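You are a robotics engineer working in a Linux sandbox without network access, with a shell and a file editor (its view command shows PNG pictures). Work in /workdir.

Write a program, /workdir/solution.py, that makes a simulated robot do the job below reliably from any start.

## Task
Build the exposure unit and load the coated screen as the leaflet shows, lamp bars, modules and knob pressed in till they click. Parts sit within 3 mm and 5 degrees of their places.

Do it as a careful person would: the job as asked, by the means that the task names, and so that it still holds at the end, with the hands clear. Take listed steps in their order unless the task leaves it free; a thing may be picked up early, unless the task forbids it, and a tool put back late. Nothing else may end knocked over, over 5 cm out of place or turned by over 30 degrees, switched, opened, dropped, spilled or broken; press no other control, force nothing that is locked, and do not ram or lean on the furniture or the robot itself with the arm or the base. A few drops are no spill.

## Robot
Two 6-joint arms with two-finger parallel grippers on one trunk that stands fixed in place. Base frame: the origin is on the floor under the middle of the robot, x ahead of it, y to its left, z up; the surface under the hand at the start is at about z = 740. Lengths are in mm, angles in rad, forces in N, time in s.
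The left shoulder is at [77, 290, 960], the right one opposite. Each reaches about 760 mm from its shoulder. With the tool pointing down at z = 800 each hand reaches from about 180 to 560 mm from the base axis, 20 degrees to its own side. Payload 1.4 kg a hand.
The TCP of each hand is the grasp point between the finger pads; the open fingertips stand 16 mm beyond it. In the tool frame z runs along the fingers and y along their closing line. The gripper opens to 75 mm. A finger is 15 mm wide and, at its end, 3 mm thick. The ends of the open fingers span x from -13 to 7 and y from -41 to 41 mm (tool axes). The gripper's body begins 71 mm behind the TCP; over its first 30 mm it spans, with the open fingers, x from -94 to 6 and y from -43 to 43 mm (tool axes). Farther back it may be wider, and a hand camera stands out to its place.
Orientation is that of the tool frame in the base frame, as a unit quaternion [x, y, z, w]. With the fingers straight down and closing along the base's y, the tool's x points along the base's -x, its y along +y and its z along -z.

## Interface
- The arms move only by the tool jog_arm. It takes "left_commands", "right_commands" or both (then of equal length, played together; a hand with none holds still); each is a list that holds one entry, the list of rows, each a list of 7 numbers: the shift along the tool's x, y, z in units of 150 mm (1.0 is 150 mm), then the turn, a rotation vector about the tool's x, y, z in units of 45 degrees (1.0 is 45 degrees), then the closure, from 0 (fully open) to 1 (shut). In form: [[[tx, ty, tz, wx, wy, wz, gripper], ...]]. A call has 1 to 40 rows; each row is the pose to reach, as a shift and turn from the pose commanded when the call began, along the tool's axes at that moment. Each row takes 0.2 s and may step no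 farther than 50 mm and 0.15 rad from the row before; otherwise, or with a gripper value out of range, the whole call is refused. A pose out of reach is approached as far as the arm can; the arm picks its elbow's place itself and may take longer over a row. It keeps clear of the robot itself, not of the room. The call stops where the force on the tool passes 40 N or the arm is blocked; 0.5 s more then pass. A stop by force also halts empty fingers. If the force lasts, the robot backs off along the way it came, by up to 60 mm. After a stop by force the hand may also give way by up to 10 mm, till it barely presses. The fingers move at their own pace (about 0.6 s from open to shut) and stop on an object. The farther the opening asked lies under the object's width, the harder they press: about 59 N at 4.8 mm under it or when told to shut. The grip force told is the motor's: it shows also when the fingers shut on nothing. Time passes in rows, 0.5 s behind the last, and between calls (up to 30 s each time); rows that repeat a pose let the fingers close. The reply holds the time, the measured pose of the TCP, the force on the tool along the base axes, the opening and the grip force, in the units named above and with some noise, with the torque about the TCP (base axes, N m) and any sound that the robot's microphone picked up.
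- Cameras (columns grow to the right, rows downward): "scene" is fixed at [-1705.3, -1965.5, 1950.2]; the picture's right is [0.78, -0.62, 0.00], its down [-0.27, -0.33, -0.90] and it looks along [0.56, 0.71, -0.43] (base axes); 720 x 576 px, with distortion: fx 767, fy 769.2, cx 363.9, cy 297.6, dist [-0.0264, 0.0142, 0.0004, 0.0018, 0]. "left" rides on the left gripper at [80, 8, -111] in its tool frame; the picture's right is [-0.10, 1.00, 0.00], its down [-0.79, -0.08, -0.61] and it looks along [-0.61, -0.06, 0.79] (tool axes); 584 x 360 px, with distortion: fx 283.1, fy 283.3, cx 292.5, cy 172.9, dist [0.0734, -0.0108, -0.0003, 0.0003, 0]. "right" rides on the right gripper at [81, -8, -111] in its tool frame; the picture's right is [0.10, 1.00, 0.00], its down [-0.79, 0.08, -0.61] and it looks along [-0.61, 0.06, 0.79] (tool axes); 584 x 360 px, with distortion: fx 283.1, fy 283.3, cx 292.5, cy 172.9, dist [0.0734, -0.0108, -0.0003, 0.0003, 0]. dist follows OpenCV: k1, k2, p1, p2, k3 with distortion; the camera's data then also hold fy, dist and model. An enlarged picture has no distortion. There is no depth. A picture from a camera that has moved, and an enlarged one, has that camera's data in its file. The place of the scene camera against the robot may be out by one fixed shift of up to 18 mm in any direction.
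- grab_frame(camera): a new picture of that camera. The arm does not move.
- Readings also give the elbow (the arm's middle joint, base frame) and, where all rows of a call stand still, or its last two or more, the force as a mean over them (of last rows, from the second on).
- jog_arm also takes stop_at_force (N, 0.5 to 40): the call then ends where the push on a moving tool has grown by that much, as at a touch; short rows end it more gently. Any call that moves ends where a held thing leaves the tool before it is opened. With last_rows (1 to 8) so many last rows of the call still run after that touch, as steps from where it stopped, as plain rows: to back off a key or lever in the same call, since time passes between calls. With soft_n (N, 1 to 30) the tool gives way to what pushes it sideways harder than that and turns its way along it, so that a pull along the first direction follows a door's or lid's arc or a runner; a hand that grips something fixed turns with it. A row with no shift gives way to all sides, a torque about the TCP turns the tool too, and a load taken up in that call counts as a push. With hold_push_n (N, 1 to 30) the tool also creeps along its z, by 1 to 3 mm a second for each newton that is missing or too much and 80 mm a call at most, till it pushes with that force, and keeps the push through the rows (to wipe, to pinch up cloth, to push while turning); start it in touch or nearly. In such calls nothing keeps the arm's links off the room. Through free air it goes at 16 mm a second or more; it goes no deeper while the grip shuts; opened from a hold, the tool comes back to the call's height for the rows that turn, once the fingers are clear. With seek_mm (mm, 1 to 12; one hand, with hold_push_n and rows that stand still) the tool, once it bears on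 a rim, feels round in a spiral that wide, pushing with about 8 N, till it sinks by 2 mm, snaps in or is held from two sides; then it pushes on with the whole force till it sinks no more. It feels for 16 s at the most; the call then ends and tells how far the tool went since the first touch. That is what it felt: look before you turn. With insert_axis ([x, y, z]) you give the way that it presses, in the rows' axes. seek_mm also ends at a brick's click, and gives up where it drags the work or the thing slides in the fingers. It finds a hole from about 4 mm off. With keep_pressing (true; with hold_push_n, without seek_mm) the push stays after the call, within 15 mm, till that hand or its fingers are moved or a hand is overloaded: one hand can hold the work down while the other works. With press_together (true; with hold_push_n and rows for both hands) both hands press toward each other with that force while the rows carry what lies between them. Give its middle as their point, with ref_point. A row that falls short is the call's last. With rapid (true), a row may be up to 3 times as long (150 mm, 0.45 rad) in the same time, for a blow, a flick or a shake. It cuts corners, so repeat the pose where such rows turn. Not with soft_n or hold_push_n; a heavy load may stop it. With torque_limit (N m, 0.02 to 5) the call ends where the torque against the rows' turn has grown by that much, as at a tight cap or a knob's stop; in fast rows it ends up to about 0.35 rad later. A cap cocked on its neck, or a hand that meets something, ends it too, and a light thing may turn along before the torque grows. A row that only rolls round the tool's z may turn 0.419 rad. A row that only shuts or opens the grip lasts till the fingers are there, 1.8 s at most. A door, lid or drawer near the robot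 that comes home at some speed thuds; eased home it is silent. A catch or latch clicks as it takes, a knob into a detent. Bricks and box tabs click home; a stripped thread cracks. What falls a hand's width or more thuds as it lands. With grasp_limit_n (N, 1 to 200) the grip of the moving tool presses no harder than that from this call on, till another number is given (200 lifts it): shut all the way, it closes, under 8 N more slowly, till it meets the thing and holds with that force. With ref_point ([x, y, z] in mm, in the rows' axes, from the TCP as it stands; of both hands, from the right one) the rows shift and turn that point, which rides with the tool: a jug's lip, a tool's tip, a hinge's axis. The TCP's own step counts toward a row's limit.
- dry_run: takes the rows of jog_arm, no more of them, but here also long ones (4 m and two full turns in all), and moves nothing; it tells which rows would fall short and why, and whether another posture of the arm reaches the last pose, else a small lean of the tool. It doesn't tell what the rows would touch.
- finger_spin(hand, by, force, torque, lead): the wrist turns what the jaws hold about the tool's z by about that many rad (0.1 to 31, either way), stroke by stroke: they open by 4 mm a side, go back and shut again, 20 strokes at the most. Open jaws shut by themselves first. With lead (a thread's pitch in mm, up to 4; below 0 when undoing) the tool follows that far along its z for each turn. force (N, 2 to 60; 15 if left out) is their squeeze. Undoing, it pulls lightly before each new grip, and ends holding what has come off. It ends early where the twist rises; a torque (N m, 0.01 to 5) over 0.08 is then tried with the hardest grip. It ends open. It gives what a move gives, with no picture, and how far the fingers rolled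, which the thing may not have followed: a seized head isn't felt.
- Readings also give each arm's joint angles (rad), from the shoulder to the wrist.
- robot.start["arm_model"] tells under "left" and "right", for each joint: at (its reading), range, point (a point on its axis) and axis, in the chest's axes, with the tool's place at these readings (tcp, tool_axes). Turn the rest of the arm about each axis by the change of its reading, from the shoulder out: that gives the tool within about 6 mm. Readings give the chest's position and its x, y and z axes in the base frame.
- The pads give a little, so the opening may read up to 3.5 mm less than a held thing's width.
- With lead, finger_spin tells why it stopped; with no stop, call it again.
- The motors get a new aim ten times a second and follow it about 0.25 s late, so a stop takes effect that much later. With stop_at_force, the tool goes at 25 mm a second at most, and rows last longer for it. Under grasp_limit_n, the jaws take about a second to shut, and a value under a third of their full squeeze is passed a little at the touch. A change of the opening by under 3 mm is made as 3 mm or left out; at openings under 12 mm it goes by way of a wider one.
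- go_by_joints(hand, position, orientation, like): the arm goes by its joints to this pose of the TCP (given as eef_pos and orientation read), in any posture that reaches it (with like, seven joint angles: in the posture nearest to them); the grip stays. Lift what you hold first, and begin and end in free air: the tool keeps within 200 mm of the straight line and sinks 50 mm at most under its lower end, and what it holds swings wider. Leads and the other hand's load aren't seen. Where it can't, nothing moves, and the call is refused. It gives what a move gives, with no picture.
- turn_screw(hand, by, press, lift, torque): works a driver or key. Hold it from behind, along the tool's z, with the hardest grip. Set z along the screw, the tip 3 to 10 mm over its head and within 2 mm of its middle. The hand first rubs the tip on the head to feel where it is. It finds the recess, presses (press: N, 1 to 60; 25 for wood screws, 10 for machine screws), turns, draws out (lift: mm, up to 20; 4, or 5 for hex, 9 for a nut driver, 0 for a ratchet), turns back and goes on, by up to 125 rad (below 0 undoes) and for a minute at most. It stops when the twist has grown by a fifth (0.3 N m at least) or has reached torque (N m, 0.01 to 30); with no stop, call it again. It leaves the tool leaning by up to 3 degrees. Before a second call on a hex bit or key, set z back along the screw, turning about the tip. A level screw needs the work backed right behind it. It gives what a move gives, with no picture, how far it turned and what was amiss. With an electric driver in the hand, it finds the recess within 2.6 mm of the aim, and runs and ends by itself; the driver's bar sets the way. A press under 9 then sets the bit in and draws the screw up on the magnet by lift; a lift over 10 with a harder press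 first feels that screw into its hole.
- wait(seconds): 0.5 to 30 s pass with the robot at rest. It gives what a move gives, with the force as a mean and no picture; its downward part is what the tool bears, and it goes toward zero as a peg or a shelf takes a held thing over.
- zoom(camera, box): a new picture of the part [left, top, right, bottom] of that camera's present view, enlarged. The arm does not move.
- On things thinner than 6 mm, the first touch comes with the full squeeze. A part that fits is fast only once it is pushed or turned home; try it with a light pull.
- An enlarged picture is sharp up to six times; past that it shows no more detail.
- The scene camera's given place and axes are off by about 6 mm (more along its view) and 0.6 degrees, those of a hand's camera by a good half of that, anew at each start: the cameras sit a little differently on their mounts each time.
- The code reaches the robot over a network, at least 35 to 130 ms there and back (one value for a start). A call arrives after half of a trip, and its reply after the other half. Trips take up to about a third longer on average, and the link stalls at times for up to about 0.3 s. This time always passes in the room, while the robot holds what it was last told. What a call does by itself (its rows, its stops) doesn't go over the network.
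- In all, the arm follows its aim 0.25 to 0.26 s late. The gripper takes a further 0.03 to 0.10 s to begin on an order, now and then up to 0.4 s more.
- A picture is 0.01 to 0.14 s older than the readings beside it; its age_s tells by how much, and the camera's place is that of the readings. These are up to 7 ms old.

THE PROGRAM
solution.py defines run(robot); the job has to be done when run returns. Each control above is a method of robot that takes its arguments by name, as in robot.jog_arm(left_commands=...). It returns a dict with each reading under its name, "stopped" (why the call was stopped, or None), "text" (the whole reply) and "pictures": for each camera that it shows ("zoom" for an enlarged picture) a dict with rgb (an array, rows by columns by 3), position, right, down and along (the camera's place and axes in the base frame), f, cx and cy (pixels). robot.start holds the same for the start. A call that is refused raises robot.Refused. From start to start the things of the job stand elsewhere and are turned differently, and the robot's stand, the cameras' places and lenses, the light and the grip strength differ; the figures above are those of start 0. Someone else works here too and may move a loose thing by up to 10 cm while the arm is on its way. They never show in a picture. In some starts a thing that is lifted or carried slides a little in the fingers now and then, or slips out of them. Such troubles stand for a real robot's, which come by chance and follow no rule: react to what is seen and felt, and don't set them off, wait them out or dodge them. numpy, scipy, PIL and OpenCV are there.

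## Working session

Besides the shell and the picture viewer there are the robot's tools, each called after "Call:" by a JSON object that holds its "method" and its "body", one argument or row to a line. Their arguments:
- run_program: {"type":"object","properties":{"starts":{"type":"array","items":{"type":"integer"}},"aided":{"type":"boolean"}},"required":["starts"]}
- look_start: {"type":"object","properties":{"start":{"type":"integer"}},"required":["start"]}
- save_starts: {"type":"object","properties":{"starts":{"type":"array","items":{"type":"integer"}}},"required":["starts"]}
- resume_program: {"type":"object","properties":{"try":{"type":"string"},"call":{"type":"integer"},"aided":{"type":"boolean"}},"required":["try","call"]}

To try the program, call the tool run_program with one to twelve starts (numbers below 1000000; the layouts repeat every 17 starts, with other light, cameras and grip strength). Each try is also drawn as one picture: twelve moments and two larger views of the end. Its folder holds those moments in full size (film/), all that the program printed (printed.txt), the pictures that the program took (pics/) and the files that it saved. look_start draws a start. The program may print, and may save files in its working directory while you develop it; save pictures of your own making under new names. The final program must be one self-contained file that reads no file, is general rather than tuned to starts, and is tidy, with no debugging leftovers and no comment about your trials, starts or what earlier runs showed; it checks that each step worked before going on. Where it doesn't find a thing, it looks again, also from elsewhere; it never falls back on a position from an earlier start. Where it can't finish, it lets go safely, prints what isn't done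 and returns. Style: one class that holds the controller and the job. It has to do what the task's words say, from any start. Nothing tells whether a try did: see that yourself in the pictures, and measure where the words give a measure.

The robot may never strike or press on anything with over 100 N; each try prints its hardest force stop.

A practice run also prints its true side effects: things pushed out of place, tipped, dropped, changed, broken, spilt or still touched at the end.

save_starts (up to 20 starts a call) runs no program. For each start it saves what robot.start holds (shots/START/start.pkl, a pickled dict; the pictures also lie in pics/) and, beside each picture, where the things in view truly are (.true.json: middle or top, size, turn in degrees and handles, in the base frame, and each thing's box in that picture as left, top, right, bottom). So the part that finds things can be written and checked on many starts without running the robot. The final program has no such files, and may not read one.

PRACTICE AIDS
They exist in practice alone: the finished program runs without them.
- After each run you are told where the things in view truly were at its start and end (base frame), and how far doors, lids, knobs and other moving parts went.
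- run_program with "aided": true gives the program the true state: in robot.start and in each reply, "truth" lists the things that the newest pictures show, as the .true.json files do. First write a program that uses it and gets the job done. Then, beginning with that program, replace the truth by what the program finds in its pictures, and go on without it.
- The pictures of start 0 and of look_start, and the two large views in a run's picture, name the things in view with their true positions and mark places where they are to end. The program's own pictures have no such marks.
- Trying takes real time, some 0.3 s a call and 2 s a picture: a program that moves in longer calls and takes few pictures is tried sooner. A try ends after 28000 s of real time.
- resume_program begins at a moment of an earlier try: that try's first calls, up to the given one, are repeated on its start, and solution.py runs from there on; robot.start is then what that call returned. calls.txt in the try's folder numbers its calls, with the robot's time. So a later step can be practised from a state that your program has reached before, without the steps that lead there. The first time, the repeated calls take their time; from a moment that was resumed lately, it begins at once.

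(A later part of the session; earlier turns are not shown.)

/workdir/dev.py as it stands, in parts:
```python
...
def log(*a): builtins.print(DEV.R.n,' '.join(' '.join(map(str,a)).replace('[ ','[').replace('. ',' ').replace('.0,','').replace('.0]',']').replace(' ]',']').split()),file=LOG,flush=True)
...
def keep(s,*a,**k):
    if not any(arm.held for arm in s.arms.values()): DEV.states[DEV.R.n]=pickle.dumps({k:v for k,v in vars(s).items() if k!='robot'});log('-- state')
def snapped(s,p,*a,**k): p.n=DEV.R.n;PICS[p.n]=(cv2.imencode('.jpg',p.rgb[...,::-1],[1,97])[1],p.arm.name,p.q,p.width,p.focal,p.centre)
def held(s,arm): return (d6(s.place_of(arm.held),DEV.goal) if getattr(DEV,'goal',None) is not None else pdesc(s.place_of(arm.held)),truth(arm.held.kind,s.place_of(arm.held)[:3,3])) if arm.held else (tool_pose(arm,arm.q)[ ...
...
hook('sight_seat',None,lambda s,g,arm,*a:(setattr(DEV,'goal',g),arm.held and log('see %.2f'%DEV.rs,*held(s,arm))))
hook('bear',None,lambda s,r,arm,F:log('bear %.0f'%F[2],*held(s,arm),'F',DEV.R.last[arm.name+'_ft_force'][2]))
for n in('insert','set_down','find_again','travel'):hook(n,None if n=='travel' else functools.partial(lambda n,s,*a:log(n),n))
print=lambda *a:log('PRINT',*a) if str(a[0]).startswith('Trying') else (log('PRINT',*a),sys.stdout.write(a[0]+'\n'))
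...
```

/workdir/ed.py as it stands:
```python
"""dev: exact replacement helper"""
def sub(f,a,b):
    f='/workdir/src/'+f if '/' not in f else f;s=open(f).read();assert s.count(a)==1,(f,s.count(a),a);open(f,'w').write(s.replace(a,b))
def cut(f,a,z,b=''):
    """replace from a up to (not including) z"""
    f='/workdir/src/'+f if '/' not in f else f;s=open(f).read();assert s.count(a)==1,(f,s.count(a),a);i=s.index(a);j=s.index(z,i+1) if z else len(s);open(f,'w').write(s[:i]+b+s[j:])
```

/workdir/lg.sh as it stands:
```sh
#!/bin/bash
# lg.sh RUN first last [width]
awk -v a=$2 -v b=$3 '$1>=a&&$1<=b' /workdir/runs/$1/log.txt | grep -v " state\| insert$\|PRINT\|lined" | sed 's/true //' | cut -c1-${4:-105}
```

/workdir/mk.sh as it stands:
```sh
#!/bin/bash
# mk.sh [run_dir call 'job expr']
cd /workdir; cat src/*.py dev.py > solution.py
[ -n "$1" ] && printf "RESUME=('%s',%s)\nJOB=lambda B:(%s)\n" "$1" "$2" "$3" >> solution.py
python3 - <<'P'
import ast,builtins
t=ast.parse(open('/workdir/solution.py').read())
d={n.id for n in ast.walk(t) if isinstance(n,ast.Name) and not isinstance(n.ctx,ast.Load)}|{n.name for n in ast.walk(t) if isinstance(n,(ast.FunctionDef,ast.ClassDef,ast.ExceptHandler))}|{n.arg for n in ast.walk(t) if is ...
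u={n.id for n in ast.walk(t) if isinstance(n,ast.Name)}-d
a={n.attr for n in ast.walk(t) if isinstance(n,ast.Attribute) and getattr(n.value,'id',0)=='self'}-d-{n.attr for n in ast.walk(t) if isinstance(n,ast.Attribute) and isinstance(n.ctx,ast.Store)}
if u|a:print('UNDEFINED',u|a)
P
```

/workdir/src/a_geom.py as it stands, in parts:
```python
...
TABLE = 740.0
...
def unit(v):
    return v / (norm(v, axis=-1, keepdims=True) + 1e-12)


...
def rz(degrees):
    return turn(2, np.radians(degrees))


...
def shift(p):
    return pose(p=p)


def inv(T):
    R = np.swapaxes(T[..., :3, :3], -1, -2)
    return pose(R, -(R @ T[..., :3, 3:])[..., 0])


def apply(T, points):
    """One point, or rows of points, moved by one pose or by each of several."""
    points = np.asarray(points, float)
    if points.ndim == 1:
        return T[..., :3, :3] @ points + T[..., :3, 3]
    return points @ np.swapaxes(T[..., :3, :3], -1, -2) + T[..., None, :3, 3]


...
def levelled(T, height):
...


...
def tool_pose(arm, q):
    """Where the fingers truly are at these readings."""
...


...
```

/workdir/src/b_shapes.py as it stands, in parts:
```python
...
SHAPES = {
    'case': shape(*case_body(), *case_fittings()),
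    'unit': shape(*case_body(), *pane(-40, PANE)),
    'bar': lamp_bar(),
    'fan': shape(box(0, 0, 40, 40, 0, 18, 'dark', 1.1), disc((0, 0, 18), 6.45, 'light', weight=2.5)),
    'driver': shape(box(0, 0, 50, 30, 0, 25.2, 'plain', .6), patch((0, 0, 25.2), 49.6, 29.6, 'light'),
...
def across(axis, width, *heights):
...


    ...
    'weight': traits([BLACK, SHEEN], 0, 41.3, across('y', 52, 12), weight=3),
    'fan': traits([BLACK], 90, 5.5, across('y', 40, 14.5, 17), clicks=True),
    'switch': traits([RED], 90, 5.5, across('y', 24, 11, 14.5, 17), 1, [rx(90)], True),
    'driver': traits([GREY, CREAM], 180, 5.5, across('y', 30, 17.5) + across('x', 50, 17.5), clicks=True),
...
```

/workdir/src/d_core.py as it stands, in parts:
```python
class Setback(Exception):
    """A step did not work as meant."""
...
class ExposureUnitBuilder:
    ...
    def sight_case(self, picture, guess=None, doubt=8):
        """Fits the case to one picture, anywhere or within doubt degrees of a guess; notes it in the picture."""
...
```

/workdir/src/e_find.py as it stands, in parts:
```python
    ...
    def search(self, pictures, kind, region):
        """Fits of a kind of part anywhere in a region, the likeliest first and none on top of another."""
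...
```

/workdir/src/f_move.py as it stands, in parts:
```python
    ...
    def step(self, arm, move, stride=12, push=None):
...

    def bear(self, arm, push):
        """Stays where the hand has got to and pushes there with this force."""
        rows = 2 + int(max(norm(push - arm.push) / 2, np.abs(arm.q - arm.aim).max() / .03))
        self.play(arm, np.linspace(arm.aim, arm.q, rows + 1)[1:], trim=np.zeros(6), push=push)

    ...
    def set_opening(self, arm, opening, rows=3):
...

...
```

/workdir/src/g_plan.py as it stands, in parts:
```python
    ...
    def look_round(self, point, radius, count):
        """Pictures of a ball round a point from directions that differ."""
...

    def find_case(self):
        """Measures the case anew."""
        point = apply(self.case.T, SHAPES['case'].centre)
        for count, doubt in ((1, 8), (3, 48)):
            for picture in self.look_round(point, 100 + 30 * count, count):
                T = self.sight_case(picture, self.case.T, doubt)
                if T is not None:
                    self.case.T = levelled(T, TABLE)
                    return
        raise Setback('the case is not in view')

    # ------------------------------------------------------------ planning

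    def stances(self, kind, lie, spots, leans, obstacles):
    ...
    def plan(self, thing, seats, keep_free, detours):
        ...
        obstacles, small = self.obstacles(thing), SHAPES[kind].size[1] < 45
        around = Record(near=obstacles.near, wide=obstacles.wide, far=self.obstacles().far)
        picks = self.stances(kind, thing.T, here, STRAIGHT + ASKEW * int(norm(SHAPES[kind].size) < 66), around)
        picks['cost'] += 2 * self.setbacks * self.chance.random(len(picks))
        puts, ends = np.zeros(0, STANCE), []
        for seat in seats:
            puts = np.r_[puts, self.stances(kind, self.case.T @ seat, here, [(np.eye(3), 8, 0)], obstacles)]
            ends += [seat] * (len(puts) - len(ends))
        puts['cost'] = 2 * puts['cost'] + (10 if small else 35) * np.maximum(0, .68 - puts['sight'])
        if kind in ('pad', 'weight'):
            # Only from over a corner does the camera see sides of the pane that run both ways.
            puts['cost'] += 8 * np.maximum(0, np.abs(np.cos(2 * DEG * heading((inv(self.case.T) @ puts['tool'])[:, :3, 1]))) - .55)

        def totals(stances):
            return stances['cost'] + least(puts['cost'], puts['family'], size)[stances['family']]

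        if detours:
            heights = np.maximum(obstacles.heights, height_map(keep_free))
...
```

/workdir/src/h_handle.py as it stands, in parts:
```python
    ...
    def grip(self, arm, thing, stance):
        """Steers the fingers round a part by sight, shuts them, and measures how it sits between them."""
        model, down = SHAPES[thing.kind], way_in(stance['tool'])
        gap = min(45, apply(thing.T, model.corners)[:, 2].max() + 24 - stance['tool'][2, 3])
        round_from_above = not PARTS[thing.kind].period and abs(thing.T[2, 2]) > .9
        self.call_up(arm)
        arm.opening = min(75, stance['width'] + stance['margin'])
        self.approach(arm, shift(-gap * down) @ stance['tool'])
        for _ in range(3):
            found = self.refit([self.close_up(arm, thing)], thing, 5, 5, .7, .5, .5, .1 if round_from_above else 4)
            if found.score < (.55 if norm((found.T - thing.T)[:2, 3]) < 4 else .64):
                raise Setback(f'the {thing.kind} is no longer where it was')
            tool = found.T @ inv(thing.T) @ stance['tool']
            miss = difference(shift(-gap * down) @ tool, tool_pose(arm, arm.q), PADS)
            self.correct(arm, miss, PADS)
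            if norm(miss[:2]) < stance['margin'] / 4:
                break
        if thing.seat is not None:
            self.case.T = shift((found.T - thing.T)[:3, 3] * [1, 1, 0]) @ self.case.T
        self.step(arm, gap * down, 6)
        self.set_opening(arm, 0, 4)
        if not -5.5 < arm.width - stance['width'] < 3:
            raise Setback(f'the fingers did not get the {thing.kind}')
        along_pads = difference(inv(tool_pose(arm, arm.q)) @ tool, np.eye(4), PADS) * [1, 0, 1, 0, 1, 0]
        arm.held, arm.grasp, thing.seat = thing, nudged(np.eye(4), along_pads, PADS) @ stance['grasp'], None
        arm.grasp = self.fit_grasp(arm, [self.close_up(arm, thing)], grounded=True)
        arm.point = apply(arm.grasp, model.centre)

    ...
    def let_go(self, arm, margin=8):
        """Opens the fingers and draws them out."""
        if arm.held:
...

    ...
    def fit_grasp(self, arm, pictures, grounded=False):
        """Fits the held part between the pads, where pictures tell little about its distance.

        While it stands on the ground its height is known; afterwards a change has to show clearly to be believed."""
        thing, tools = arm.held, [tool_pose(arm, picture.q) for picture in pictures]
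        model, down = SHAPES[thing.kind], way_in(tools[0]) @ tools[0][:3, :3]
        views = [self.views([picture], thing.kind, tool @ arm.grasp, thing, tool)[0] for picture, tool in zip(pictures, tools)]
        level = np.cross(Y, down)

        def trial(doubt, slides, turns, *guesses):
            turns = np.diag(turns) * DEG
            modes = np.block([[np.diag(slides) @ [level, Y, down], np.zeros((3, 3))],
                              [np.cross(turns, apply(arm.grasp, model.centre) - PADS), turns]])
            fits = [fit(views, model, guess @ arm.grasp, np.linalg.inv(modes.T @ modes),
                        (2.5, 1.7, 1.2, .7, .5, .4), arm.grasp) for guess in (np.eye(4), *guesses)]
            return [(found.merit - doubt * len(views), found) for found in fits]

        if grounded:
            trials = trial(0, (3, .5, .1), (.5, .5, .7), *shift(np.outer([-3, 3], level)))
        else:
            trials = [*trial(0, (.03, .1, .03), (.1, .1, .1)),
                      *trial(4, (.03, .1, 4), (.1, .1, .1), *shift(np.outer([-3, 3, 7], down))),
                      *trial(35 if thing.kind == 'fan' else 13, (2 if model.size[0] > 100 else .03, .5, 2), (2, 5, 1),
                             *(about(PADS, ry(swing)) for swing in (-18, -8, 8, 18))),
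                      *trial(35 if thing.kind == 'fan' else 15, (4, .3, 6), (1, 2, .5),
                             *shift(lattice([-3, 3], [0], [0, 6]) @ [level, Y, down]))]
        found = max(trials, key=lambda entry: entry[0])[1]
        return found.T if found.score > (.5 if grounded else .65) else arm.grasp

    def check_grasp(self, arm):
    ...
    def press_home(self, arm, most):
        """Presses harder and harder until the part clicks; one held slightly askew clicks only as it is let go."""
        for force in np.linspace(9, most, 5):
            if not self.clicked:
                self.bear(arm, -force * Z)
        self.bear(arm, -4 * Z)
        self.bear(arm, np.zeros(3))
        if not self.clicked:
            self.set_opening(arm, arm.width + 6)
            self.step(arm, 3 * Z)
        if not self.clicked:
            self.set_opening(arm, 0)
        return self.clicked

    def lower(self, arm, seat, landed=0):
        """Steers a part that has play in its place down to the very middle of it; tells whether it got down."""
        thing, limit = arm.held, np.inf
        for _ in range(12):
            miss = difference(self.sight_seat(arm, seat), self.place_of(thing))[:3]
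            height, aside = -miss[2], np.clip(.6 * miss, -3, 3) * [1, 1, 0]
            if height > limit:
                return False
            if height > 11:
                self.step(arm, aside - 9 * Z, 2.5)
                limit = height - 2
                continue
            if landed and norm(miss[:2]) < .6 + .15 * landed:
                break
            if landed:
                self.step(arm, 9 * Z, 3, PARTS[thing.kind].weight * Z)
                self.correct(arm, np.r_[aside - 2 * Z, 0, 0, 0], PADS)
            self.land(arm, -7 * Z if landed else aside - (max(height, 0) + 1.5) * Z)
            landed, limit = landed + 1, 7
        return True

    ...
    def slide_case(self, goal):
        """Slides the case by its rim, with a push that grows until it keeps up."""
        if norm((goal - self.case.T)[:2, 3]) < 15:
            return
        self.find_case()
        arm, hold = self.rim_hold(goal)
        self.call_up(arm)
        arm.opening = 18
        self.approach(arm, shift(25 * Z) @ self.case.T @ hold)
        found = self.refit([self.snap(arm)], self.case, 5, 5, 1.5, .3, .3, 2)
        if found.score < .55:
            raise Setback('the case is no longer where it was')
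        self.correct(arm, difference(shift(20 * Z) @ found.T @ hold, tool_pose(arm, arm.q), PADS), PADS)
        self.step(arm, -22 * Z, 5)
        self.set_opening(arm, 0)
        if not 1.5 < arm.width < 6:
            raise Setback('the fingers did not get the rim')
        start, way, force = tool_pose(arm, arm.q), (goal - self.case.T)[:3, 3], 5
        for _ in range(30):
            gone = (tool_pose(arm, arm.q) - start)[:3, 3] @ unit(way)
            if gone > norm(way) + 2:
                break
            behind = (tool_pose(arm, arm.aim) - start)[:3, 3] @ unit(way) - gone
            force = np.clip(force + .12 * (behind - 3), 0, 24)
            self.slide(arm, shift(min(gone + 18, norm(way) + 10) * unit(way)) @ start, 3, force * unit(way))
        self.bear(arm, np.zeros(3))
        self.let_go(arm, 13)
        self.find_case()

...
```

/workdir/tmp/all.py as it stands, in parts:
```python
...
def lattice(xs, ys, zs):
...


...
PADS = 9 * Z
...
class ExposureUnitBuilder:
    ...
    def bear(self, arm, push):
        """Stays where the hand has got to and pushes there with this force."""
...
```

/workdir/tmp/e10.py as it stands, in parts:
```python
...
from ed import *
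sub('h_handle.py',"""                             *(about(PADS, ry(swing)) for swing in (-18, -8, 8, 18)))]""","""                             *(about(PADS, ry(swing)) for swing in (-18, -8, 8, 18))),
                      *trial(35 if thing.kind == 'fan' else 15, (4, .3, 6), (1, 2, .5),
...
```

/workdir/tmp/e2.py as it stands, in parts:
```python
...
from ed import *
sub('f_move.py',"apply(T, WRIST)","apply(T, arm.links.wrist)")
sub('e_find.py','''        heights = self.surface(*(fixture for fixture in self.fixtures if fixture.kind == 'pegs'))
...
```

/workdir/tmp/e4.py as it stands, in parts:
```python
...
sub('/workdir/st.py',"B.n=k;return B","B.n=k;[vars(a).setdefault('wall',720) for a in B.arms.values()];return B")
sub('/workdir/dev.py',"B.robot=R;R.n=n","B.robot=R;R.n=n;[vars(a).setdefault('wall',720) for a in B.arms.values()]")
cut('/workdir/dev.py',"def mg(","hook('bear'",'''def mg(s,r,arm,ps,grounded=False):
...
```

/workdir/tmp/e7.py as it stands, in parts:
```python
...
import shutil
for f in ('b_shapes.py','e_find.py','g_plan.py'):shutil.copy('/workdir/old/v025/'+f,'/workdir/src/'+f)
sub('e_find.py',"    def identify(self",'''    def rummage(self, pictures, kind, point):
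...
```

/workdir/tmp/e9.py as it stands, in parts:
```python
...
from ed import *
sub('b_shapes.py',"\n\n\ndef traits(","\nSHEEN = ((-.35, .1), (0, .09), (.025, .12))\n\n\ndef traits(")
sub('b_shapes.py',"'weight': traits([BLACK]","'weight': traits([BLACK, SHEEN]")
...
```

```bash
cd /workdir && f(){ ./lg.sh $1 $2 $3 100 | grep "picked\|bear -[2-3][0-9]\|bear -4\|>>\|grasp3\|plan" | awk '/bear -2[0-5]/{next}{print}' | head -$4; }; f 027_start43 483 720 34; echo; f 027_start39 891 1130 30; for d in runs/027_*; do echo -n "${d:9} "; grep -A1 "heard: snap" $d/log.txt | grep -v "heard\|--" | awk '{printf "%s ", ($2=="bear")?$3:"o"}END{print ""}'; done
```

```text
483 plan fan 1.1 l@[325 -21 776] tilt7 ask0 m16 -> l@[530 251 793] tilt7 ask0 m8
490 picked fan w 39.0 sag [1 2.2 -4.1 0.3 -0 0.2]
501 bear -4 [-0.4 0.8 1.6 0.1 -0.1 0] [537 246 777] y179 T2 F 4.1
508 bear -26 [-3.5 2.3 -5.6 0.5 0.9 -0.1] [537 246 777] y179 T2 F 24.4
509 bear -4 [-0.4 -0.2 1.1 -0.1 0.1 -0.3] [537 246 777] y179 T2 F 6.3
521 grasp3 0.81 n92 [-0.4 -0.1 2.9 -0 -0 -0]
530 bear -4 [0.1 -2.3 -0.9 0.2 0 -0.3] [537 245 777] y180 T2 F 2.3
537 bear -29 [-4.8 1.8 -11.6 0.6 1.6 -0.8] [537 246 776] y179 T2 F 27.4
538 bear -4 [-0 -0.1 -2.1 0 0.5 -0.7] [537 246 776] y179 T2 F 7.1
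550 grasp3 0.85 n92 [-0.2 0 1.2 0 0 -0]
563 bear -4 [-1.6 0.5 1.5 0.1 0.2 -0] [536 246 780] y179 T0 F 3.5
568 >> ['heard: snap']
569 >> ['heard: pop']
569 bear -4 [0.1 0.7 -2.7 -0 -0 0.1] [537 246 775] y179 T0 F 4.2
590 bear -4 [-1.5 0.3 -2.4 0.6 0.4 0] [537 246 776] y179 T1 F 0.8
596 bear -27 [-2.8 2.5 -10 1.3 1.1 -0.1] [537 246 776] y179 T1 F 26.4
597 bear -33 [-5.1 3.6 -15.8 1.5 1.9 -0.1] [537 246 776] y179 T1 F 31.2
598 bear -4 [0.4 -0 -3.5 0.6 0.3 -0.2] [537 246 776] y179 T1 F 8.4
619 bear -4 [-1.3 -0.3 -2.2 0.3 -0.2 0.1] [537 246 776] y180 T1 F 3.5
625 bear -27 [-3.7 3.7 -10.5 0.8 0.5 0.5] [537 246 775] y180 T1 F 26.2
626 bear -33 [-6.2 2.9 -16 1.1 1.2 0.4] [537 246 775] y180 T1 F 30.7
627 bear -4 [0.5 2.4 -3.2 0.4 -0.3 0.5] [537 246 775] y180 T1 F 6.3
639 grasp3 0.73 n92 [-0.3 -0 2.4 -0.1 0 0.1]
646 bear -4 [-1.3 2 -5.8 0.5 0.7 -0.1] [537 246 776] y179 T1 F 3.5
652 bear -27 [-2.9 5.3 -12.4 1.3 1.1 -0.1] [537 246 776] y179 T1 F 25.6
653 bear -33 [-5.8 6.9 -18.1 1.5 2 -0.1] [537 246 776] y179 T1 F 30.2
654 bear -4 [0.2 3.7 -6 0.8 0.8 -0.2] [537 246 777] y179 T1 F 7.8
666 grasp3 0.48 n92 [0 0 0 0 0 0.]
679 bear -4 [-0.1 2 -2.9 0.1 0.1 -0.1] [534 253 778] y-179 T6 F 4.0
685 bear -27 [-3.7 6 -11 1.3 0.6 -0.3] [534 252 776] y-179 T4 F 24.8
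686 bear -33 [-6.3 6.6 -16.8 1.4 1.3 -0.3] [534 252 776] y-179 T4 F 29.8
687 bear -4 [0.1 4.8 -5.4 0.8 -0.1 -0.4] [534 252 776] y-179 T4 F 7.7
704 bear -4 [-0.2 -2.6 0.4 0.1 -0.1 -0] [534 246 782] y-179 T1 F 3.0
710 bear -27 [-5.1 -1 -12.1 -0.2 1 -0.2] [534 248 779] y-179 T12 F 24.3

891 plan switch 4.5 r@[555 -154 775] tilt15 ask0 m16 -> r@[329 130 793] tilt14 ask0 m8
898 picked switch w 23.1 sag [-0.6 0.6 -0.5 -0 0 0.2]
910 bear -4 [0 -0.2 5.8 0 -0.1 0.1] [339 129 783] y91 T0 F 5.5
917 bear -26 [-1.7 -4.8 -3.3 -0.5 0.5 0.1] [339 129 779] y90 T1 F 24.6
918 bear -4 [-0.4 0.2 2.8 0.5 0 0.2] [339 129 780] y90 T1 F 4.7
941 bear -4 [1.2 -2.3 5.4 -0.5 -0.1 0.1] [339 129 783] y91 T0 F 2.8
948 bear -29 [-5.5 -5.1 -6.8 -1.4 0.9 0.6] [339 129 779] y91 T1 F 26.9
949 bear -4 [-1.1 0.4 2.7 0.1 0 0.4] [339 129 779] y90 T1 F 6.1
973 bear -4 [1.8 -2.4 5.6 -0.3 0.1 -0.3] [339 129 783] y90 T0 F 4.4
981 bear -4 [-1.4 0.7 5.2 0.2 -0 0.4] [339 129 783] y90 T1 F 3.7
987 bear -26 [-3.5 -4.1 -3.9 0.1 0.7 0.1] [339 128 779] y90 T2 F 25.1
988 bear -32 [-4.1 -6.4 -9.5 -0.2 1 -0] [339 128 779] y90 T2 F 30.5
989 bear -4 [-0.2 0.2 1.5 1.3 0.1 -0.1] [339 128 779] y90 T2 F 6.4
1013 bear -4 [0.1 -0.7 4.5 0.1 -0.4 0.2] [339 129 783] y91 T1 F 5.5
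1019 bear -27 [-4.6 -2.7 -3 -0.4 0.2 0.6] [339 129 779] y91 T1 F 26.7
1020 bear -33 [-6.6 -5.2 -8.4 -0.8 1 0.7] [339 128 779] y90 T1 F 30.9
1021 bear -4 [-1.6 1.2 2.6 0.6 -0.1 0.5] [339 128 779] y90 T1 F 6.4
1044 bear -4 [0.6 -0.9 5.7 -0.1 0.3 -0.1] [339 129 783] y90 T1 F 3.9
1050 bear -27 [-4.7 -2.7 -3.8 -0.2 0.6 0.5] [339 128 779] y90 T1 F 25.8
1051 bear -33 [-3.8 -6.3 -9.8 -0.6 0.9 0.3] [339 128 779] y90 T2 F 31.9
1052 bear -4 [-0.4 0.8 1.9 1.3 -0.1 0.2] [339 128 779] y90 T2 F 7.9
1075 bear -4 [2 -3.1 6.5 -0.4 0.3 -0.4] [339 129 783] y90 T0 F 2.5
1083 bear -4 [-0.2 -0.2 4.4 0.5 0.1 0.1] [339 128 783] y90 T3 F 4.6
1087 >> ['heard: snap']
1088 bear -4 [1.2 -0.4 0.1 1.2 -0.3 -0] [339 128 778] y90 T3 F 4.2
1091 plan post 0.9 l@[537 419 790] tilt7 ask0 m16 -> l@[316 339 794] tilt7 ask0 m8
1101 picked post w 14.7 sag [-2 -0.5 -1.6 0 0.2 -0.1]
start28 -18 -18 -22 -13 -18 -13 -22 -22 
start32 -18 -9 -22 -22 -18 -18 -13 -22 
start34 -18 -13 -13 -18 -19 -22 -18 -22 
start35 -13 -18 -13 -18 -18 -13 -13 -18 
start36 -18 -13 -22 -13 -18 -22 -22 -22 
start37 -22 -18 -13 -13 -22 -22 -18 -22 
start38 -22 -22 -13 -22 -22 -26 -22 
start39 -18 -22 -18 -22 -19 -20 -18 -22 -15 
start41 -15 -22 -22 -22 -22 -18 -22 -22 
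start42 -22 -13 -13 -18 -18 -22 -20 
start43 -18 -18 -18 -22 -20 -20 -19 -22 -18 
start45 -18 -33 -18 -18 -18 -22 -26 -18 
```

```bash
cd /workdir && python3 - <<'E'
from ed import *
H='h_handle.py'
sub(H,'''        """Presses harder and harder until the part clicks; one held slightly askew clicks only as it is let go."""
        for force in np.linspace(9, most, 5):
            if not self.clicked:
                self.bear(arm, -force * Z)
''','''        """Presses harder and harder, then rocks the part, until it clicks; one held askew may click only as it is let go."""
        for push in [*np.outer(np.linspace(9, most, 5), -Z), *(7 * rz([0, 90, 180, 270]) @ X - most * Z)]:
            if not self.clicked:
                self.bear(arm, push)
''')
sub('/workdir/dev.py',"log('bear %.0f'%F[2],*held(s,arm),'F',DEV.R.last[arm.name+'_ft_force'][2])","log('bear %.0f'%F[2],*held(s,arm),'F',np.round(DEV.R.last[arm.name+'_ft_force']).astype(int),*[F[:2].round()]*int(norm(F[:2])>1))")
E
grep "state" runs/027_start43/log.txt | tr '\n' ' ' | sed 's/ -- state//g'; echo; grep "state" runs/027_start39/log.txt | tr '\n' ' '| sed 's/ -- state//g'; ./mk.sh 027_start43 483 "B.install(FITTING[1:2])"
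```

```text
212 281 306 334 362 388 418 442 483 745 835 906 938 964 994 1028 1053 1087 1122 1161 1188 1217 1242 1279 1303 
210 267 299 332 356 387 420 445 468 491 513 535 574 665 798 855 891 1091 1131 1164 1198 1226 1250 1281 1316 1361 1384 1427 1451 
```

Call:
{"method": "resume_program", "body": {
  "try": "027_start43",
  "call": 483,
  "aided": true
}}

```text
start 43: the program ran to its end; ended at 1053 s after 117 calls; force stops 0; side effects: none; picture: runs/028_start43/film.png
truly, at the start (base frame, mm): exposure unit case middle [509.0, 236.0, 759.0], turned 0.0 degrees; corner post middle [594.0, 378.0, 780.0], turned -70.0 degrees; corner post middle [334.0, 266.0, 771.0], turned -17.0 degrees; corner post middle [409.0, 344.0, 767.0], turned -125.0 degrees; framed glass pane middle [617.0, 578.0, 755.0], turned -41.0 degrees; coated screen middle [378.0, 532.0, 758.0], turned -116.0 degrees; pressure pad middle [617.0, -51.0, 780.0], turned -89.0 degrees; ring weight middle [622.0, -223.0, 760.0], turned 101.0 degrees; lamp bar middle [532.0, -54.0, 757.0], turned -89.0 degrees; lamp bar middle [490.0, -65.0, 757.0], turned 85.0 degrees; lamp bar middle [444.0, -56.0, 757.0], turned -89.0 degrees; lamp bar middle [400.0, -57.0, 757.0], turned -89.0 degrees; lamp driver middle [460.0, -166.0, 764.0], turned 147.0 degrees; cooling fan middle [330.0, -22.0, 758.0], turned 13.0 degrees; switch module middle [443.0, -231.0, 760.0], turned 138.0 degrees; timer knob middle [363.0, -186.0, 758.0], turned -110.0 degrees
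truly, at the end (base frame, mm): exposure unit case middle [437.0, 235.0, 759.0], turned -1.0 degrees; corner post middle [594.0, 378.0, 780.0], turned -70.0 degrees; corner post middle [400.0, 51.0, 771.0], turned 99.0 degrees; corner post middle [473.0, 469.0, 780.0], turned 69.0 degrees; framed glass pane middle [617.0, 578.0, 755.0], turned -41.0 degrees; coated screen middle [378.0, 532.0, 758.0], turned -116.0 degrees; pressure pad middle [617.0, -51.0, 780.0], turned -89.0 degrees; ring weight middle [622.0, -223.0, 760.0], turned 101.0 degrees; lamp bar middle [398.0, 289.0, 760.0], turned 179.0 degrees; lamp bar middle [397.0, 217.0, 760.0], turned -1.0 degrees; lamp bar middle [397.0, 253.0, 760.0], turned -1.0 degrees; lamp bar middle [396.0, 181.0, 760.0], turned -1.0 degrees; lamp driver middle [460.0, -166.0, 764.0], turned 147.0 degrees; cooling fan middle [537.0, 246.0, 775.0], turned 180.0 degrees; switch module middle [443.0, -231.0, 760.0], turned 138.0 degrees; timer knob middle [363.0, -186.0, 758.0], turned -110.0 degrees
```

```bash
cd /workdir && r=$(ls runs | tail -1); ./lg.sh $r 0 9999 100 | grep "bear\|>>" | head -40; ./mk.sh 027_start39 891 "B.install(FITTING[4:5])"
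```

```text
501 bear -4 [-0.5 -1.5 0.2 0.2 0.1 -0.3] [537 246 776] y179 T2 F [7 1 5]
504 bear -9 [-1.1 1.5 -1.2 0.2 0.5 -0] [537 246 776] y179 T2 F [3 -1 9]
505 bear -13 [-1 3.1 -2.3 0.4 0.6 -0] [537 246 776] y179 T2 F [2 0 14]
506 bear -18 [-1.6 2.5 -3.3 0.5 0.7 -0.2] [537 246 776] y179 T1 F [2 0 16]
507 bear -22 [-2 3.6 -4.4 0.6 1 -0.1] [537 246 776] y179 T2 F [-2 0 22]
508 bear -26 [-3.8 4.3 -6.4 0.8 1.5 -0.1] [537 246 776] y179 T2 F [-1 -2 25]
509 bear -26 [0.1 4 -5 1 0.6 0.1] [537 246 776] y179 T1 F [-4 0 26] [7 0.]
510 bear -26 [-3.3 6.9 -7.2 1.5 1.5 0] [537 246 776] y179 T1 F [1 -6 26] [0 7.]
511 bear -26 [-7 3.6 -7.6 1.2 2.2 -0.4] [537 246 776] y179 T1 F [9 0 26] [-7 0.]
512 bear -26 [-4.4 -2.1 -6.5 0.7 1.7 -0.7] [537 246 776] y179 T1 F [0 7 26] [-0 -7.]
513 bear -4 [-0.4 -1.1 0.6 0.7 1 -0.4] [537 246 777] y179 T1 F [-1 0 5]
514 bear 0 [0.4 -0.1 2.4 0.4 1.1 -0.1] [537 246 777] y179 T2 F [7 0 0]
518 bear 0 [0 -2.5 3.6 0.5 1.1 -0.5] [537 245 778] y179 T1 F [-3 0 0]
528 bear -4 [-1.6 -0.4 -0.2 0.2 0.5 -0.2] [537 246 776] y180 T1 F [4 0 2]
531 bear -9 [-0.1 -1.1 -0.1 0.3 0.3 -0.3] [537 246 776] y179 T1 F [4 1 6]
532 bear -14 [-0.4 0.2 -1 0.4 0.3 -0.4] [537 246 776] y179 T1 F [2 -1 15]
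533 bear -19 [-0.6 0.2 -3 0.7 0.7 -0.5] [537 246 776] y179 T1 F [-1 0 19]
534 bear -24 [-1 0.5 -4.4 0.8 0.8 -0.5] [537 246 776] y179 T1 F [-2 0 23]
535 bear -29 [-5 -0.1 -10 1 1.9 -0.6] [537 246 776] y179 T1 F [-3 1 28]
536 bear -29 [0.7 1.5 -5.6 1.1 0.8 -0.3] [537 246 776] y179 T1 F [-7 0 29] [7 0.]
537 bear -29 [-4 5.7 -10.5 1.5 2 -0.1] [537 246 776] y179 T1 F [-1 -5 29] [0 7.]
538 bear -29 [-8.3 2.8 -12 1.2 3 -0.4] [537 246 776] y179 T1 F [10 0 28] [-7 0.]
539 bear -29 [-5.4 -2.9 -10.5 0.8 2.4 -0.8] [537 246 776] y179 T1 F [-4 6 27] [-0 -7.]
540 bear -4 [0.2 -1.7 0.7 0.5 1.1 -0.6] [537 246 777] y179 T1 F [7 2 7]
541 bear 0 [-0.8 -2.1 2.5 0.1 1.5 -0.5] [537 246 777] y179 T1 F [-11 -2 1]
545 bear 0 [0.7 -2.8 3.7 0.1 1.1 -0.6] [537 246 777] y179 T0 F [-11 0 1]
559 bear -4 [-1.1 -1 -0.9 0 0.9 -0.1] [537 246 776] y180 T1 F [-4 0 4]
562 bear -9 [-0.8 0.1 -0.7 0.1 0.8 0.1] [537 246 776] y180 T1 F [2 0 9]
563 bear -15 [-1.7 0 -2.8 0.4 1.1 -0] [537 246 776] y180 T0 F [-6 1 15]
564 bear -20 [-1.5 1.5 -3.6 0.6 1.2 0.1] [537 246 776] y180 T0 F [-3 -1 20]
565 bear -26 [-3.5 2.6 -6.9 0.9 1.6 0] [537 246 776] y179 T0 F [-1 0 24]
566 bear -32 [-5.7 2.7 -12.7 0.9 2.3 -0.1] [537 246 776] y179 T0 F [1 0 30]
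567 bear -32 [-1.8 4.1 -11.5 1.1 1.8 0.1] [537 246 776] y179 T0 F [-12 -1 32] [7 0.]
568 bear -32 [-5.6 7 -13.5 1.5 2.9 0.1] [537 246 776] y179 T0 F [-3 -7 30] [0 7.]
569 bear -32 [-8.6 3.7 -13.6 1.2 4 -0.3] [537 246 776] y179 T1 F [8 -2 31] [-7 0.]
570 bear -32 [-6 -2 -12.6 0.7 3.4 -0.6] [537 246 776] y179 T1 F [-6 5 32] [-0 -7.]
571 bear -4 [-0.2 -0.4 -0.1 0.4 2.3 -0.2] [537 246 777] y179 T1 F [-2 2 9]
572 bear 0 [-0.4 -1.3 2.8 0.1 2.6 -0.2] [537 246 777] y179 T2 F [-11 0 2]
576 bear 0 [-0.2 -0.8 4.5 0.1 2.6 -0.3] [537 246 777] y179 T0 F [-3 -1 1]
592 bear -4 [-1.4 1.6 -1.3 0.5 0.2 0.3] [537 246 777] y180 T2 F [0 -1 3]
```

Call:
{"method": "resume_program", "body": {
  "try": "027_start39",
  "call": 891,
  "aided": true
}}

```text
start 39: the program ran to its end; ended at 1547 s after 46 calls; force stops 0; side effects: none; picture: runs/029_start39/film.png
truly, at the start (base frame, mm): exposure unit case middle [530.0, 210.0, 759.0], turned -89.0 degrees; corner post middle [546.0, 413.0, 780.0], turned -19.0 degrees; corner post middle [670.0, 360.0, 771.0], turned 53.0 degrees; corner post middle [385.0, 362.0, 771.0], turned -106.0 degrees; corner post middle [454.0, 469.0, 780.0], turned 171.0 degrees; framed glass pane middle [650.0, 562.0, 755.0], turned -172.0 degrees; coated screen middle [377.0, 588.0, 758.0], turned -109.0 degrees; pressure pad middle [617.0, -39.0, 780.0], turned -92.0 degrees; ring weight middle [644.0, -224.0, 759.0], turned 135.0 degrees; lamp bar middle [297.0, -177.0, 747.0], turned -88.0 degrees; lamp bar middle [513.0, -14.0, 757.0], turned 62.0 degrees; lamp bar middle [444.0, -31.0, 757.0], turned -92.0 degrees; lamp bar middle [340.0, -10.0, 757.0], turned -144.0 degrees; lamp driver middle [674.0, -151.0, 763.0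], turned 8.0 degrees; cooling fan middle [407.0, -218.0, 756.0], turned -78.0 degrees; switch module middle [560.0, -160.0, 760.0], turned -21.0 degrees
truly, at the end (base frame, mm): exposure unit case middle [400.0, 211.0, 759.0], turned -90.0 degrees; corner post middle [546.0, 413.0, 780.0], turned -19.0 degrees; corner post middle [670.0, 360.0, 771.0], turned 53.0 degrees; corner post middle [361.0, -102.0, 780.0], turned 34.0 degrees; corner post middle [454.0, 469.0, 780.0], turned 171.0 degrees; framed glass pane middle [650.0, 562.0, 755.0], turned -172.0 degrees; coated screen middle [377.0, 588.0, 758.0], turned -109.0 degrees; pressure pad middle [617.0, -39.0, 780.0], turned -92.0 degrees; ring weight middle [644.0, -224.0, 759.0], turned 135.0 degrees; lamp bar middle [454.0, 252.0, 760.0], turned -89.0 degrees; lamp bar middle [382.0, 251.0, 760.0], turned -90.0 degrees; lamp bar middle [418.0, 251.0, 760.0], turned -90.0 degrees; lamp bar middle [346.0, 251.0, 760.0], turned 91.0 degrees; lamp driver middle [469.0, 112.0, 781.0], turned 91.0 degrees; cooling fan middle [413.0, 111.0, 775.0], turned 90.0 degrees; switch module middle [339.0, 129.0, 778.0], turned 91.0 degrees
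```

```bash
cd /workdir && r=$(ls runs | tail -1); ./lg.sh $r 0 9999 100 | grep "bear\|>>" | head -30
```

```text
908 bear -4 [1.6 -2.1 6.5 -0.3 0.1 0.3] [339 129 783] y91 T0 F [-6 -10 3]
910 bear 0 [0.8 0.9 5.3 -0.2 -0.2 0.5] [339 129 783] y91 T0 F [-2 -2 -1]
928 bear -4 [0.3 0.1 3.8 0.3 0 0.1] [339 129 783] y90 T1 F [-2 -4 3]
931 bear -9 [0.2 0.4 3.6 0.3 -0.2 0.3] [339 129 782] y91 T1 F [0 1 8]
932 bear -13 [-0.5 -0.3 1.1 0.1 0 0.3] [339 129 781] y91 T1 F [0 1 12]
933 >> ['heard: snap']
933 bear -18 [-1.2 -0.6 -1.8 -0.1 0.1 0.3] [339 129 778] y91 T1 F [-1 -2 16]
934 bear -4 [-0.2 1 0.5 0.1 -0 0.3] [339 129 778] y91 T0 F [-2 -4 4]
935 bear 0 [1.1 0.2 0 0.2 -0.1 0.2] [339 129 778] y91 T0 F [-3 -4 2]
```

```bash
cd /workdir && ./lg.sh 028_start43 484 500 100;./lg.sh 028_start43 577 9999 100 | grep "bear\|>>\|grasp"; python3 show.py 028_start43 490,502,560,593 2 0.9
```

```text
486 refit fan 0.91 n118 [0.9 2.3 -0 -0.8 -0.1 0.2]
486 correct [0.9 1.8 -0.1 -0.6 -0.2 0.3]
490 grasp1 0.94 n92 [-0.6 -0.1 -0.1 0.1 -0.8 -0]
490 picked fan w 39.0 sag [1.2 1.2 -2.6 0 -0 0.1]
497 see 0.89 [-0.2 -1.5 21.4 0.1 -0.1 -0.4] [537 245 797] y179 T1
499 see 0.87 [-0.2 -0.3 8.5 0 -0 -0.1] [537 246 784] y179 T2
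579 grasp1 0.87 n76 [-0.5 0 3.3 -0 0 0]
583 grasp3 0.95 n92 [-0.5 -0 3.1 0.1 -0 -0.1]
592 bear -4 [-1.4 1.6 -1.3 0.5 0.2 0.3] [537 246 777] y180 T2 F [0 -1 3]
595 bear -9 [0.1 1 -1.5 0.6 0 0.3] [537 246 776] y180 T2 F [5 0 10]
596 >> ['heard: snap']
596 bear -15 [-1.5 1.3 -5.6 0.7 0.6 0.5] [537 246 775] y180 T0 F [-1 -1 14]
597 bear -4 [0.3 -0.7 -1.8 0.3 0.2 0.4] [537 246 775] y180 T0 F [0 0 5]
598 bear 0 [-0.6 -2.7 -0.8 0.2 0.6 0.3] [537 246 775] y180 T0 F [-4 0 -1]
```

View /workdir/m.png

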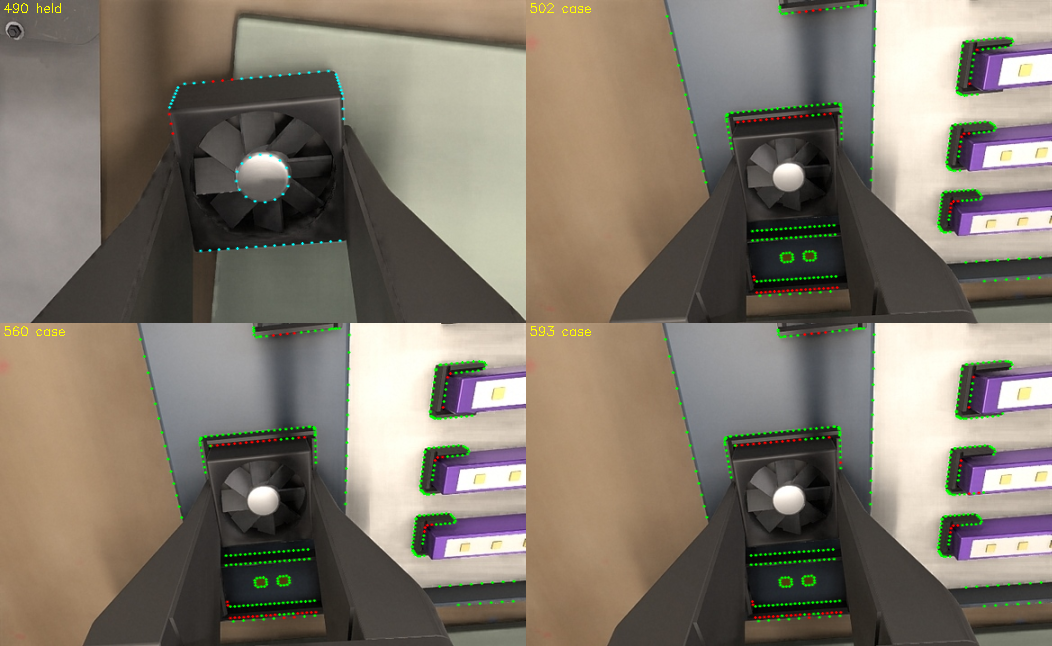

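```bash
cd /workdir && python3 - <<'E'
import glob,re,numpy as np
rows=[]
for f in glob.glob('runs/02[567]_*/log.txt'):
    cur=None
    for l in open(f):
        m=re.search(r'picked (\w+) w \S+ sag \[(\S+) (\S+) (\S+)',l)
        if m:cur=[m[1],float(m[4]),0];rows.append(cur)
        if cur and re.search(r' bear -9 ',l):cur[2]+=1
for k in('bar','fan','switch','driver','knob'):
    a=np.array([r[1:] for r in rows if r[0]==k and r[2]])
    print(k,len(a),'ok sag %.1f+-%.1f'%(a[a[:,1]==1,0].mean(),a[a[:,1]==1,0].std()),'multi',[(x,int(n)) for x,n in a[a[:,1]>1].tolist()])
from ed import *
H='h_handle.py'
sub(H,'''        """Presses harder and harder, then rocks the part, until it clicks; one held askew may click only as it is let go."""
        for push in [*np.outer(np.linspace(9, most, 5), -Z), *(7 * rz([0, 90, 180, 270]) @ X - most * Z)]:
            if not self.clicked:
                self.bear(arm, push)
''','''        """Presses harder and harder until the part clicks; if it does not, takes it higher, clear of the socket's rim."""
        for force in np.linspace(9, most, 5):
            if not self.clicked:
                self.bear(arm, -force * Z)
''')
sub(H,'''            self.set_opening(arm, arm.width + 6)
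            self.step(arm, 3 * Z)
''','''            higher = shift(2.5 * Z) @ tool_pose(arm, arm.q)
            self.set_opening(arm, arm.width + 6)
            self.creep(arm, higher, Z)
''')
sub(H,'''        self.step(arm, gap * down, 6)
''','''        self.step(arm, (gap - 5) * down, 6)
        self.creep(arm, tool, down)
''')
sub('f_move.py','''    def bear(self''','''    def creep(self, arm, T, way):
        """Edges on along a way until the readings show the fingers level with T."""
        for _ in range(3):
            rest = way @ (T - tool_pose(arm, arm.q))[:3, 3]
            if rest < .8:
                return
            self.step(arm, min(rest, 5) * way, 2)

    def bear(self''')
E
```

```text
bar 144 ok sag -0.9+-1.0 multi [(-0.3, 5), (-0.0, 3)]
fan 38 ok sag -0.6+-1.0 multi [(-4.1, 8), (-2.4, 3), (-1.3, 2), (-1.1, 3), (0.8, 3), (0.4, 2), (-1.4, 2), (-0.8, 6), (-0.2, 2), (-3.2, 4), (-1.2, 2)]
switch 36 ok sag -0.6+-0.9 multi [(-3.7, 3), (-0.5, 6)]
driver 37 ok sag -0.1+-1.7 multi [(5.5, 2), (-0.7, 3), (-0.1, 6)]
knob 36 ok sag -0.4+-0.9 multi [(0.4, 5), (-0.9, 2), (2.7, 2)]
```

```bash
cd /workdir && python3 - <<'E'
from ed import *
H='h_handle.py'
sub('b_shapes.py',"across('y', 40, 14.5, 17)","across('y', 40, 15.5, 18.5)")
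sub('b_shapes.py',"across('y', 24, 11, 14.5, 17)","across('y', 24, 11, 14.5, 18)")
sub(H,'''        if not self.clicked:
            higher = shift(2.5 * Z) @ tool_pose(arm, arm.q)
            self.set_opening(arm, arm.width + 6)
            self.creep(arm, higher, Z)
        if not self.clicked:
            self.set_opening(arm, 0)
''','''        tool, rise = tool_pose(arm, arm.q), SHAPES[arm.held.kind].size[2] + 2.5 - apply(inv(arm.grasp), PADS)[2]
        if not self.clicked:
            self.set_opening(arm, arm.width + 6)
            self.creep(arm, shift(min(rise, 2.8) * Z) @ tool, Z)
        if not self.clicked:
            self.set_opening(arm, 0)
            arm.grasp = shift((tool - tool_pose(arm, arm.q))[2, 3] * tool[2, :3]) @ arm.grasp
''')
sub(H,"thing, limit = arm.held, np.inf","thing, limit, near = arm.held, np.inf, .6 if landed else 1")
sub(H,"norm(miss[:2]) < .6 + .15 * landed","norm(miss[:2]) < near + .15 * landed")
sub(H,"landed, limit = landed + 1, 7","landed, limit = landed + 1, 2.7 if thing.kind == 'screen' else 7")
sub(H,'''        self.bear(arm, np.zeros(3))
        self.let_go(arm, 13)
''','''        self.bear(arm, np.zeros(3))
        self.let_go(arm, 13)
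''')
sub(H,'''        start, way, force = tool_pose(arm, arm.q), (goal - self.case.T)[:3, 3], 5
''','''        start, way, force = tool_pose(arm, arm.q), (goal - self.case.T)[:3, 3], 5
''')
sub(H,'''            if gone > norm(way) + 2:
''','''            self.case.T = levelled(shift(gone * unit(way)) @ found.T, TABLE)
            if gone > norm(way) + 2:
''')
cut('g_plan.py','    def find_case(','    # ------------------------------------------------------------ planning','''    def find_case(self):
        """Measures the case anew; a new place has to show in two pictures."""
        point, places = apply(self.case.T, SHAPES['case'].centre), [self.case.T]
        for count, doubt in ((1, 8), (3, 48)):
            for picture in self.look_round(point, 100 + 30 * count, count):
                T = self.sight_case(picture, self.case.T, doubt)
                if T is not None and any(norm((T - other)[:2, 3]) < 9 for other in places):
                    self.case.T = levelled(T, TABLE)
                    return
                places += [T] * (T is not None)
        raise Setback('the case is not in view')

''')
E
./lg.sh 027_start36 757 800 140 | head -12; ./lg.sh 027_start43 1122 1160 140 | head -9; sed -n '767p' runs/027_start36/calls.txt | cut -c1-700; ./lg.sh 027_start39 768 785 130
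```

```text
757 check post [-0.1 -0 0] [0.2 0.2] 0.91
757 move_case [382.7 103.9 740] y-88.8 T0.0 -> [450.3 102.3 740] y-88.8 T0.0
759 case [385.4 102.8 740] y-88.7 T0.0 [395 106 759] y-89 T0
763 correct [-2.5 2.7 -4.5 0.3 0.1 -0.5]
767 >> ['stopped in row 7 (left hand): the arm was blocked; the commanded pose is now the measured one']
768 bear 0 [296.28 98.53 774.58] F -1.5
773 case [389.9 103.7 740] y-89.0 T0.0 [401 105 759] y-89 T0
775 case [390 103.7 740] y-89.0 T0.0 [401 105 759] y-89 T0
778 correct [-0.4 0.3 -3.7 0.1 -0.1 -0]
792 bear 0 [361.43 86.6 773.35] F -1.9
796 case [453.6 100.7 740] y-89.3 T0.0 [465 103 759] y-89 T0
796 plan pane 6.5 l@[538 518 768] tilt14 ask0 m16 -> l@[450 227 827] tilt14 ask0 m8
1122 check post [0.2 0.3 0] [0.2 0.2] 0.95
1122 move_case [428.1 242.8 740] y1.5 T0.0 -> [475.6 241.1 740] y1.5 T0.0
1124 case [428.5 241.2 740] y1.6 T0.0 [434 239 759] y1 T0
1128 refit case 0.88 n288 [-0.2 3.4 -0 0.1 0.1 0]
1128 correct [0 4.3 -3.3 0.5 -0.1 0]
1133 >> ['stopped in row 2 (left hand): the arm was blocked; the commanded pose is now the measured one']
1134 bear 0 [290.34 242.35 771.72] F 0.4
1139 case [427.6 242.8 740] y1.8 T0.0 [434 239 759] y1 T0
1141 case [427.6 242.6 740] y1.8 T0.0 [434 239 759] y1 T0
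767 1364.2 s jog_arm
768 see 0.89 [-1 0.6 8.6 0.9 -0.1 0.1] [468 109 790] y91 T2
770 bear -4 [-0.4 1.6 0.5 0.7 -0.5 0.1] [469 112 783] y91 T2 F 3.6
771 see 0.89 [-0.5 2.3 1.9 0.3 -0.6 -0.1] [469 112 783] y91 T2
773 bear -9 [-1.9 1.8 -0.4 -0.1 -0.2 -0.3] [469 112 783] y90 T2 F 8.3
774 bear -15 [-3.2 0.5 -2.6 -0.6 0.3 -0.3] [469 112 783] y90 T2 F 13.9
775 bear -20 [-6.9 -0.4 -6.1 -1 0.8 -0.3] [469 112 783] y90 T2 F 18.1
776 bear -26 [-8.7 -2 -11 -1.3 1.2 -0.4] [469 112 783] y90 T2 F 22.9
777 >> ['stopped in row 4 (right hand): the arm was blocked (hand on something outside); the commanded pose is now the measured on
777 SETBACK in bear the right arm was stopped (stopped in row 4 (right hand): the arm was blocked (hand on something outside); the
778 bear 0 [-1.7 4.3 2.8 1.6 -1 0.3] [469 112 783] y91 T2 F 2.6
780 set_down
```

```bash
cd /workdir && python3 - <<'E'
from ed import *
H='h_handle.py'
sub(H,'''                             *shift(lattice([-3, 3], [0], [0, 6]) @ [level, Y, down]))]
''','''                             *shift(lattice([-3, 3], [0], [0, 6]) @ [level, Y, down]))]
            if thing.kind in ('pane', 'screen'):
                trials += trial(2.5, (3, .1, .03), (.1, .1, .1), *shift(np.outer([-3, 3], level)))
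''')
sub('g_plan.py',"""        puts['cost'] = 2 * puts['cost'] + (10 if small else 35) * np.maximum(0, .68 - puts['sight'])
""","""        puts['cost'] = (2 * puts['cost'] + (10 if small else 35) * np.maximum(0, .68 - puts['sight'])
                        + 40 * np.maximum(0, .74 + puts['tool'][:, 2, 2]))
""")
E
./mk.sh && cp -r src old/v030
```

```text
(no output)
```

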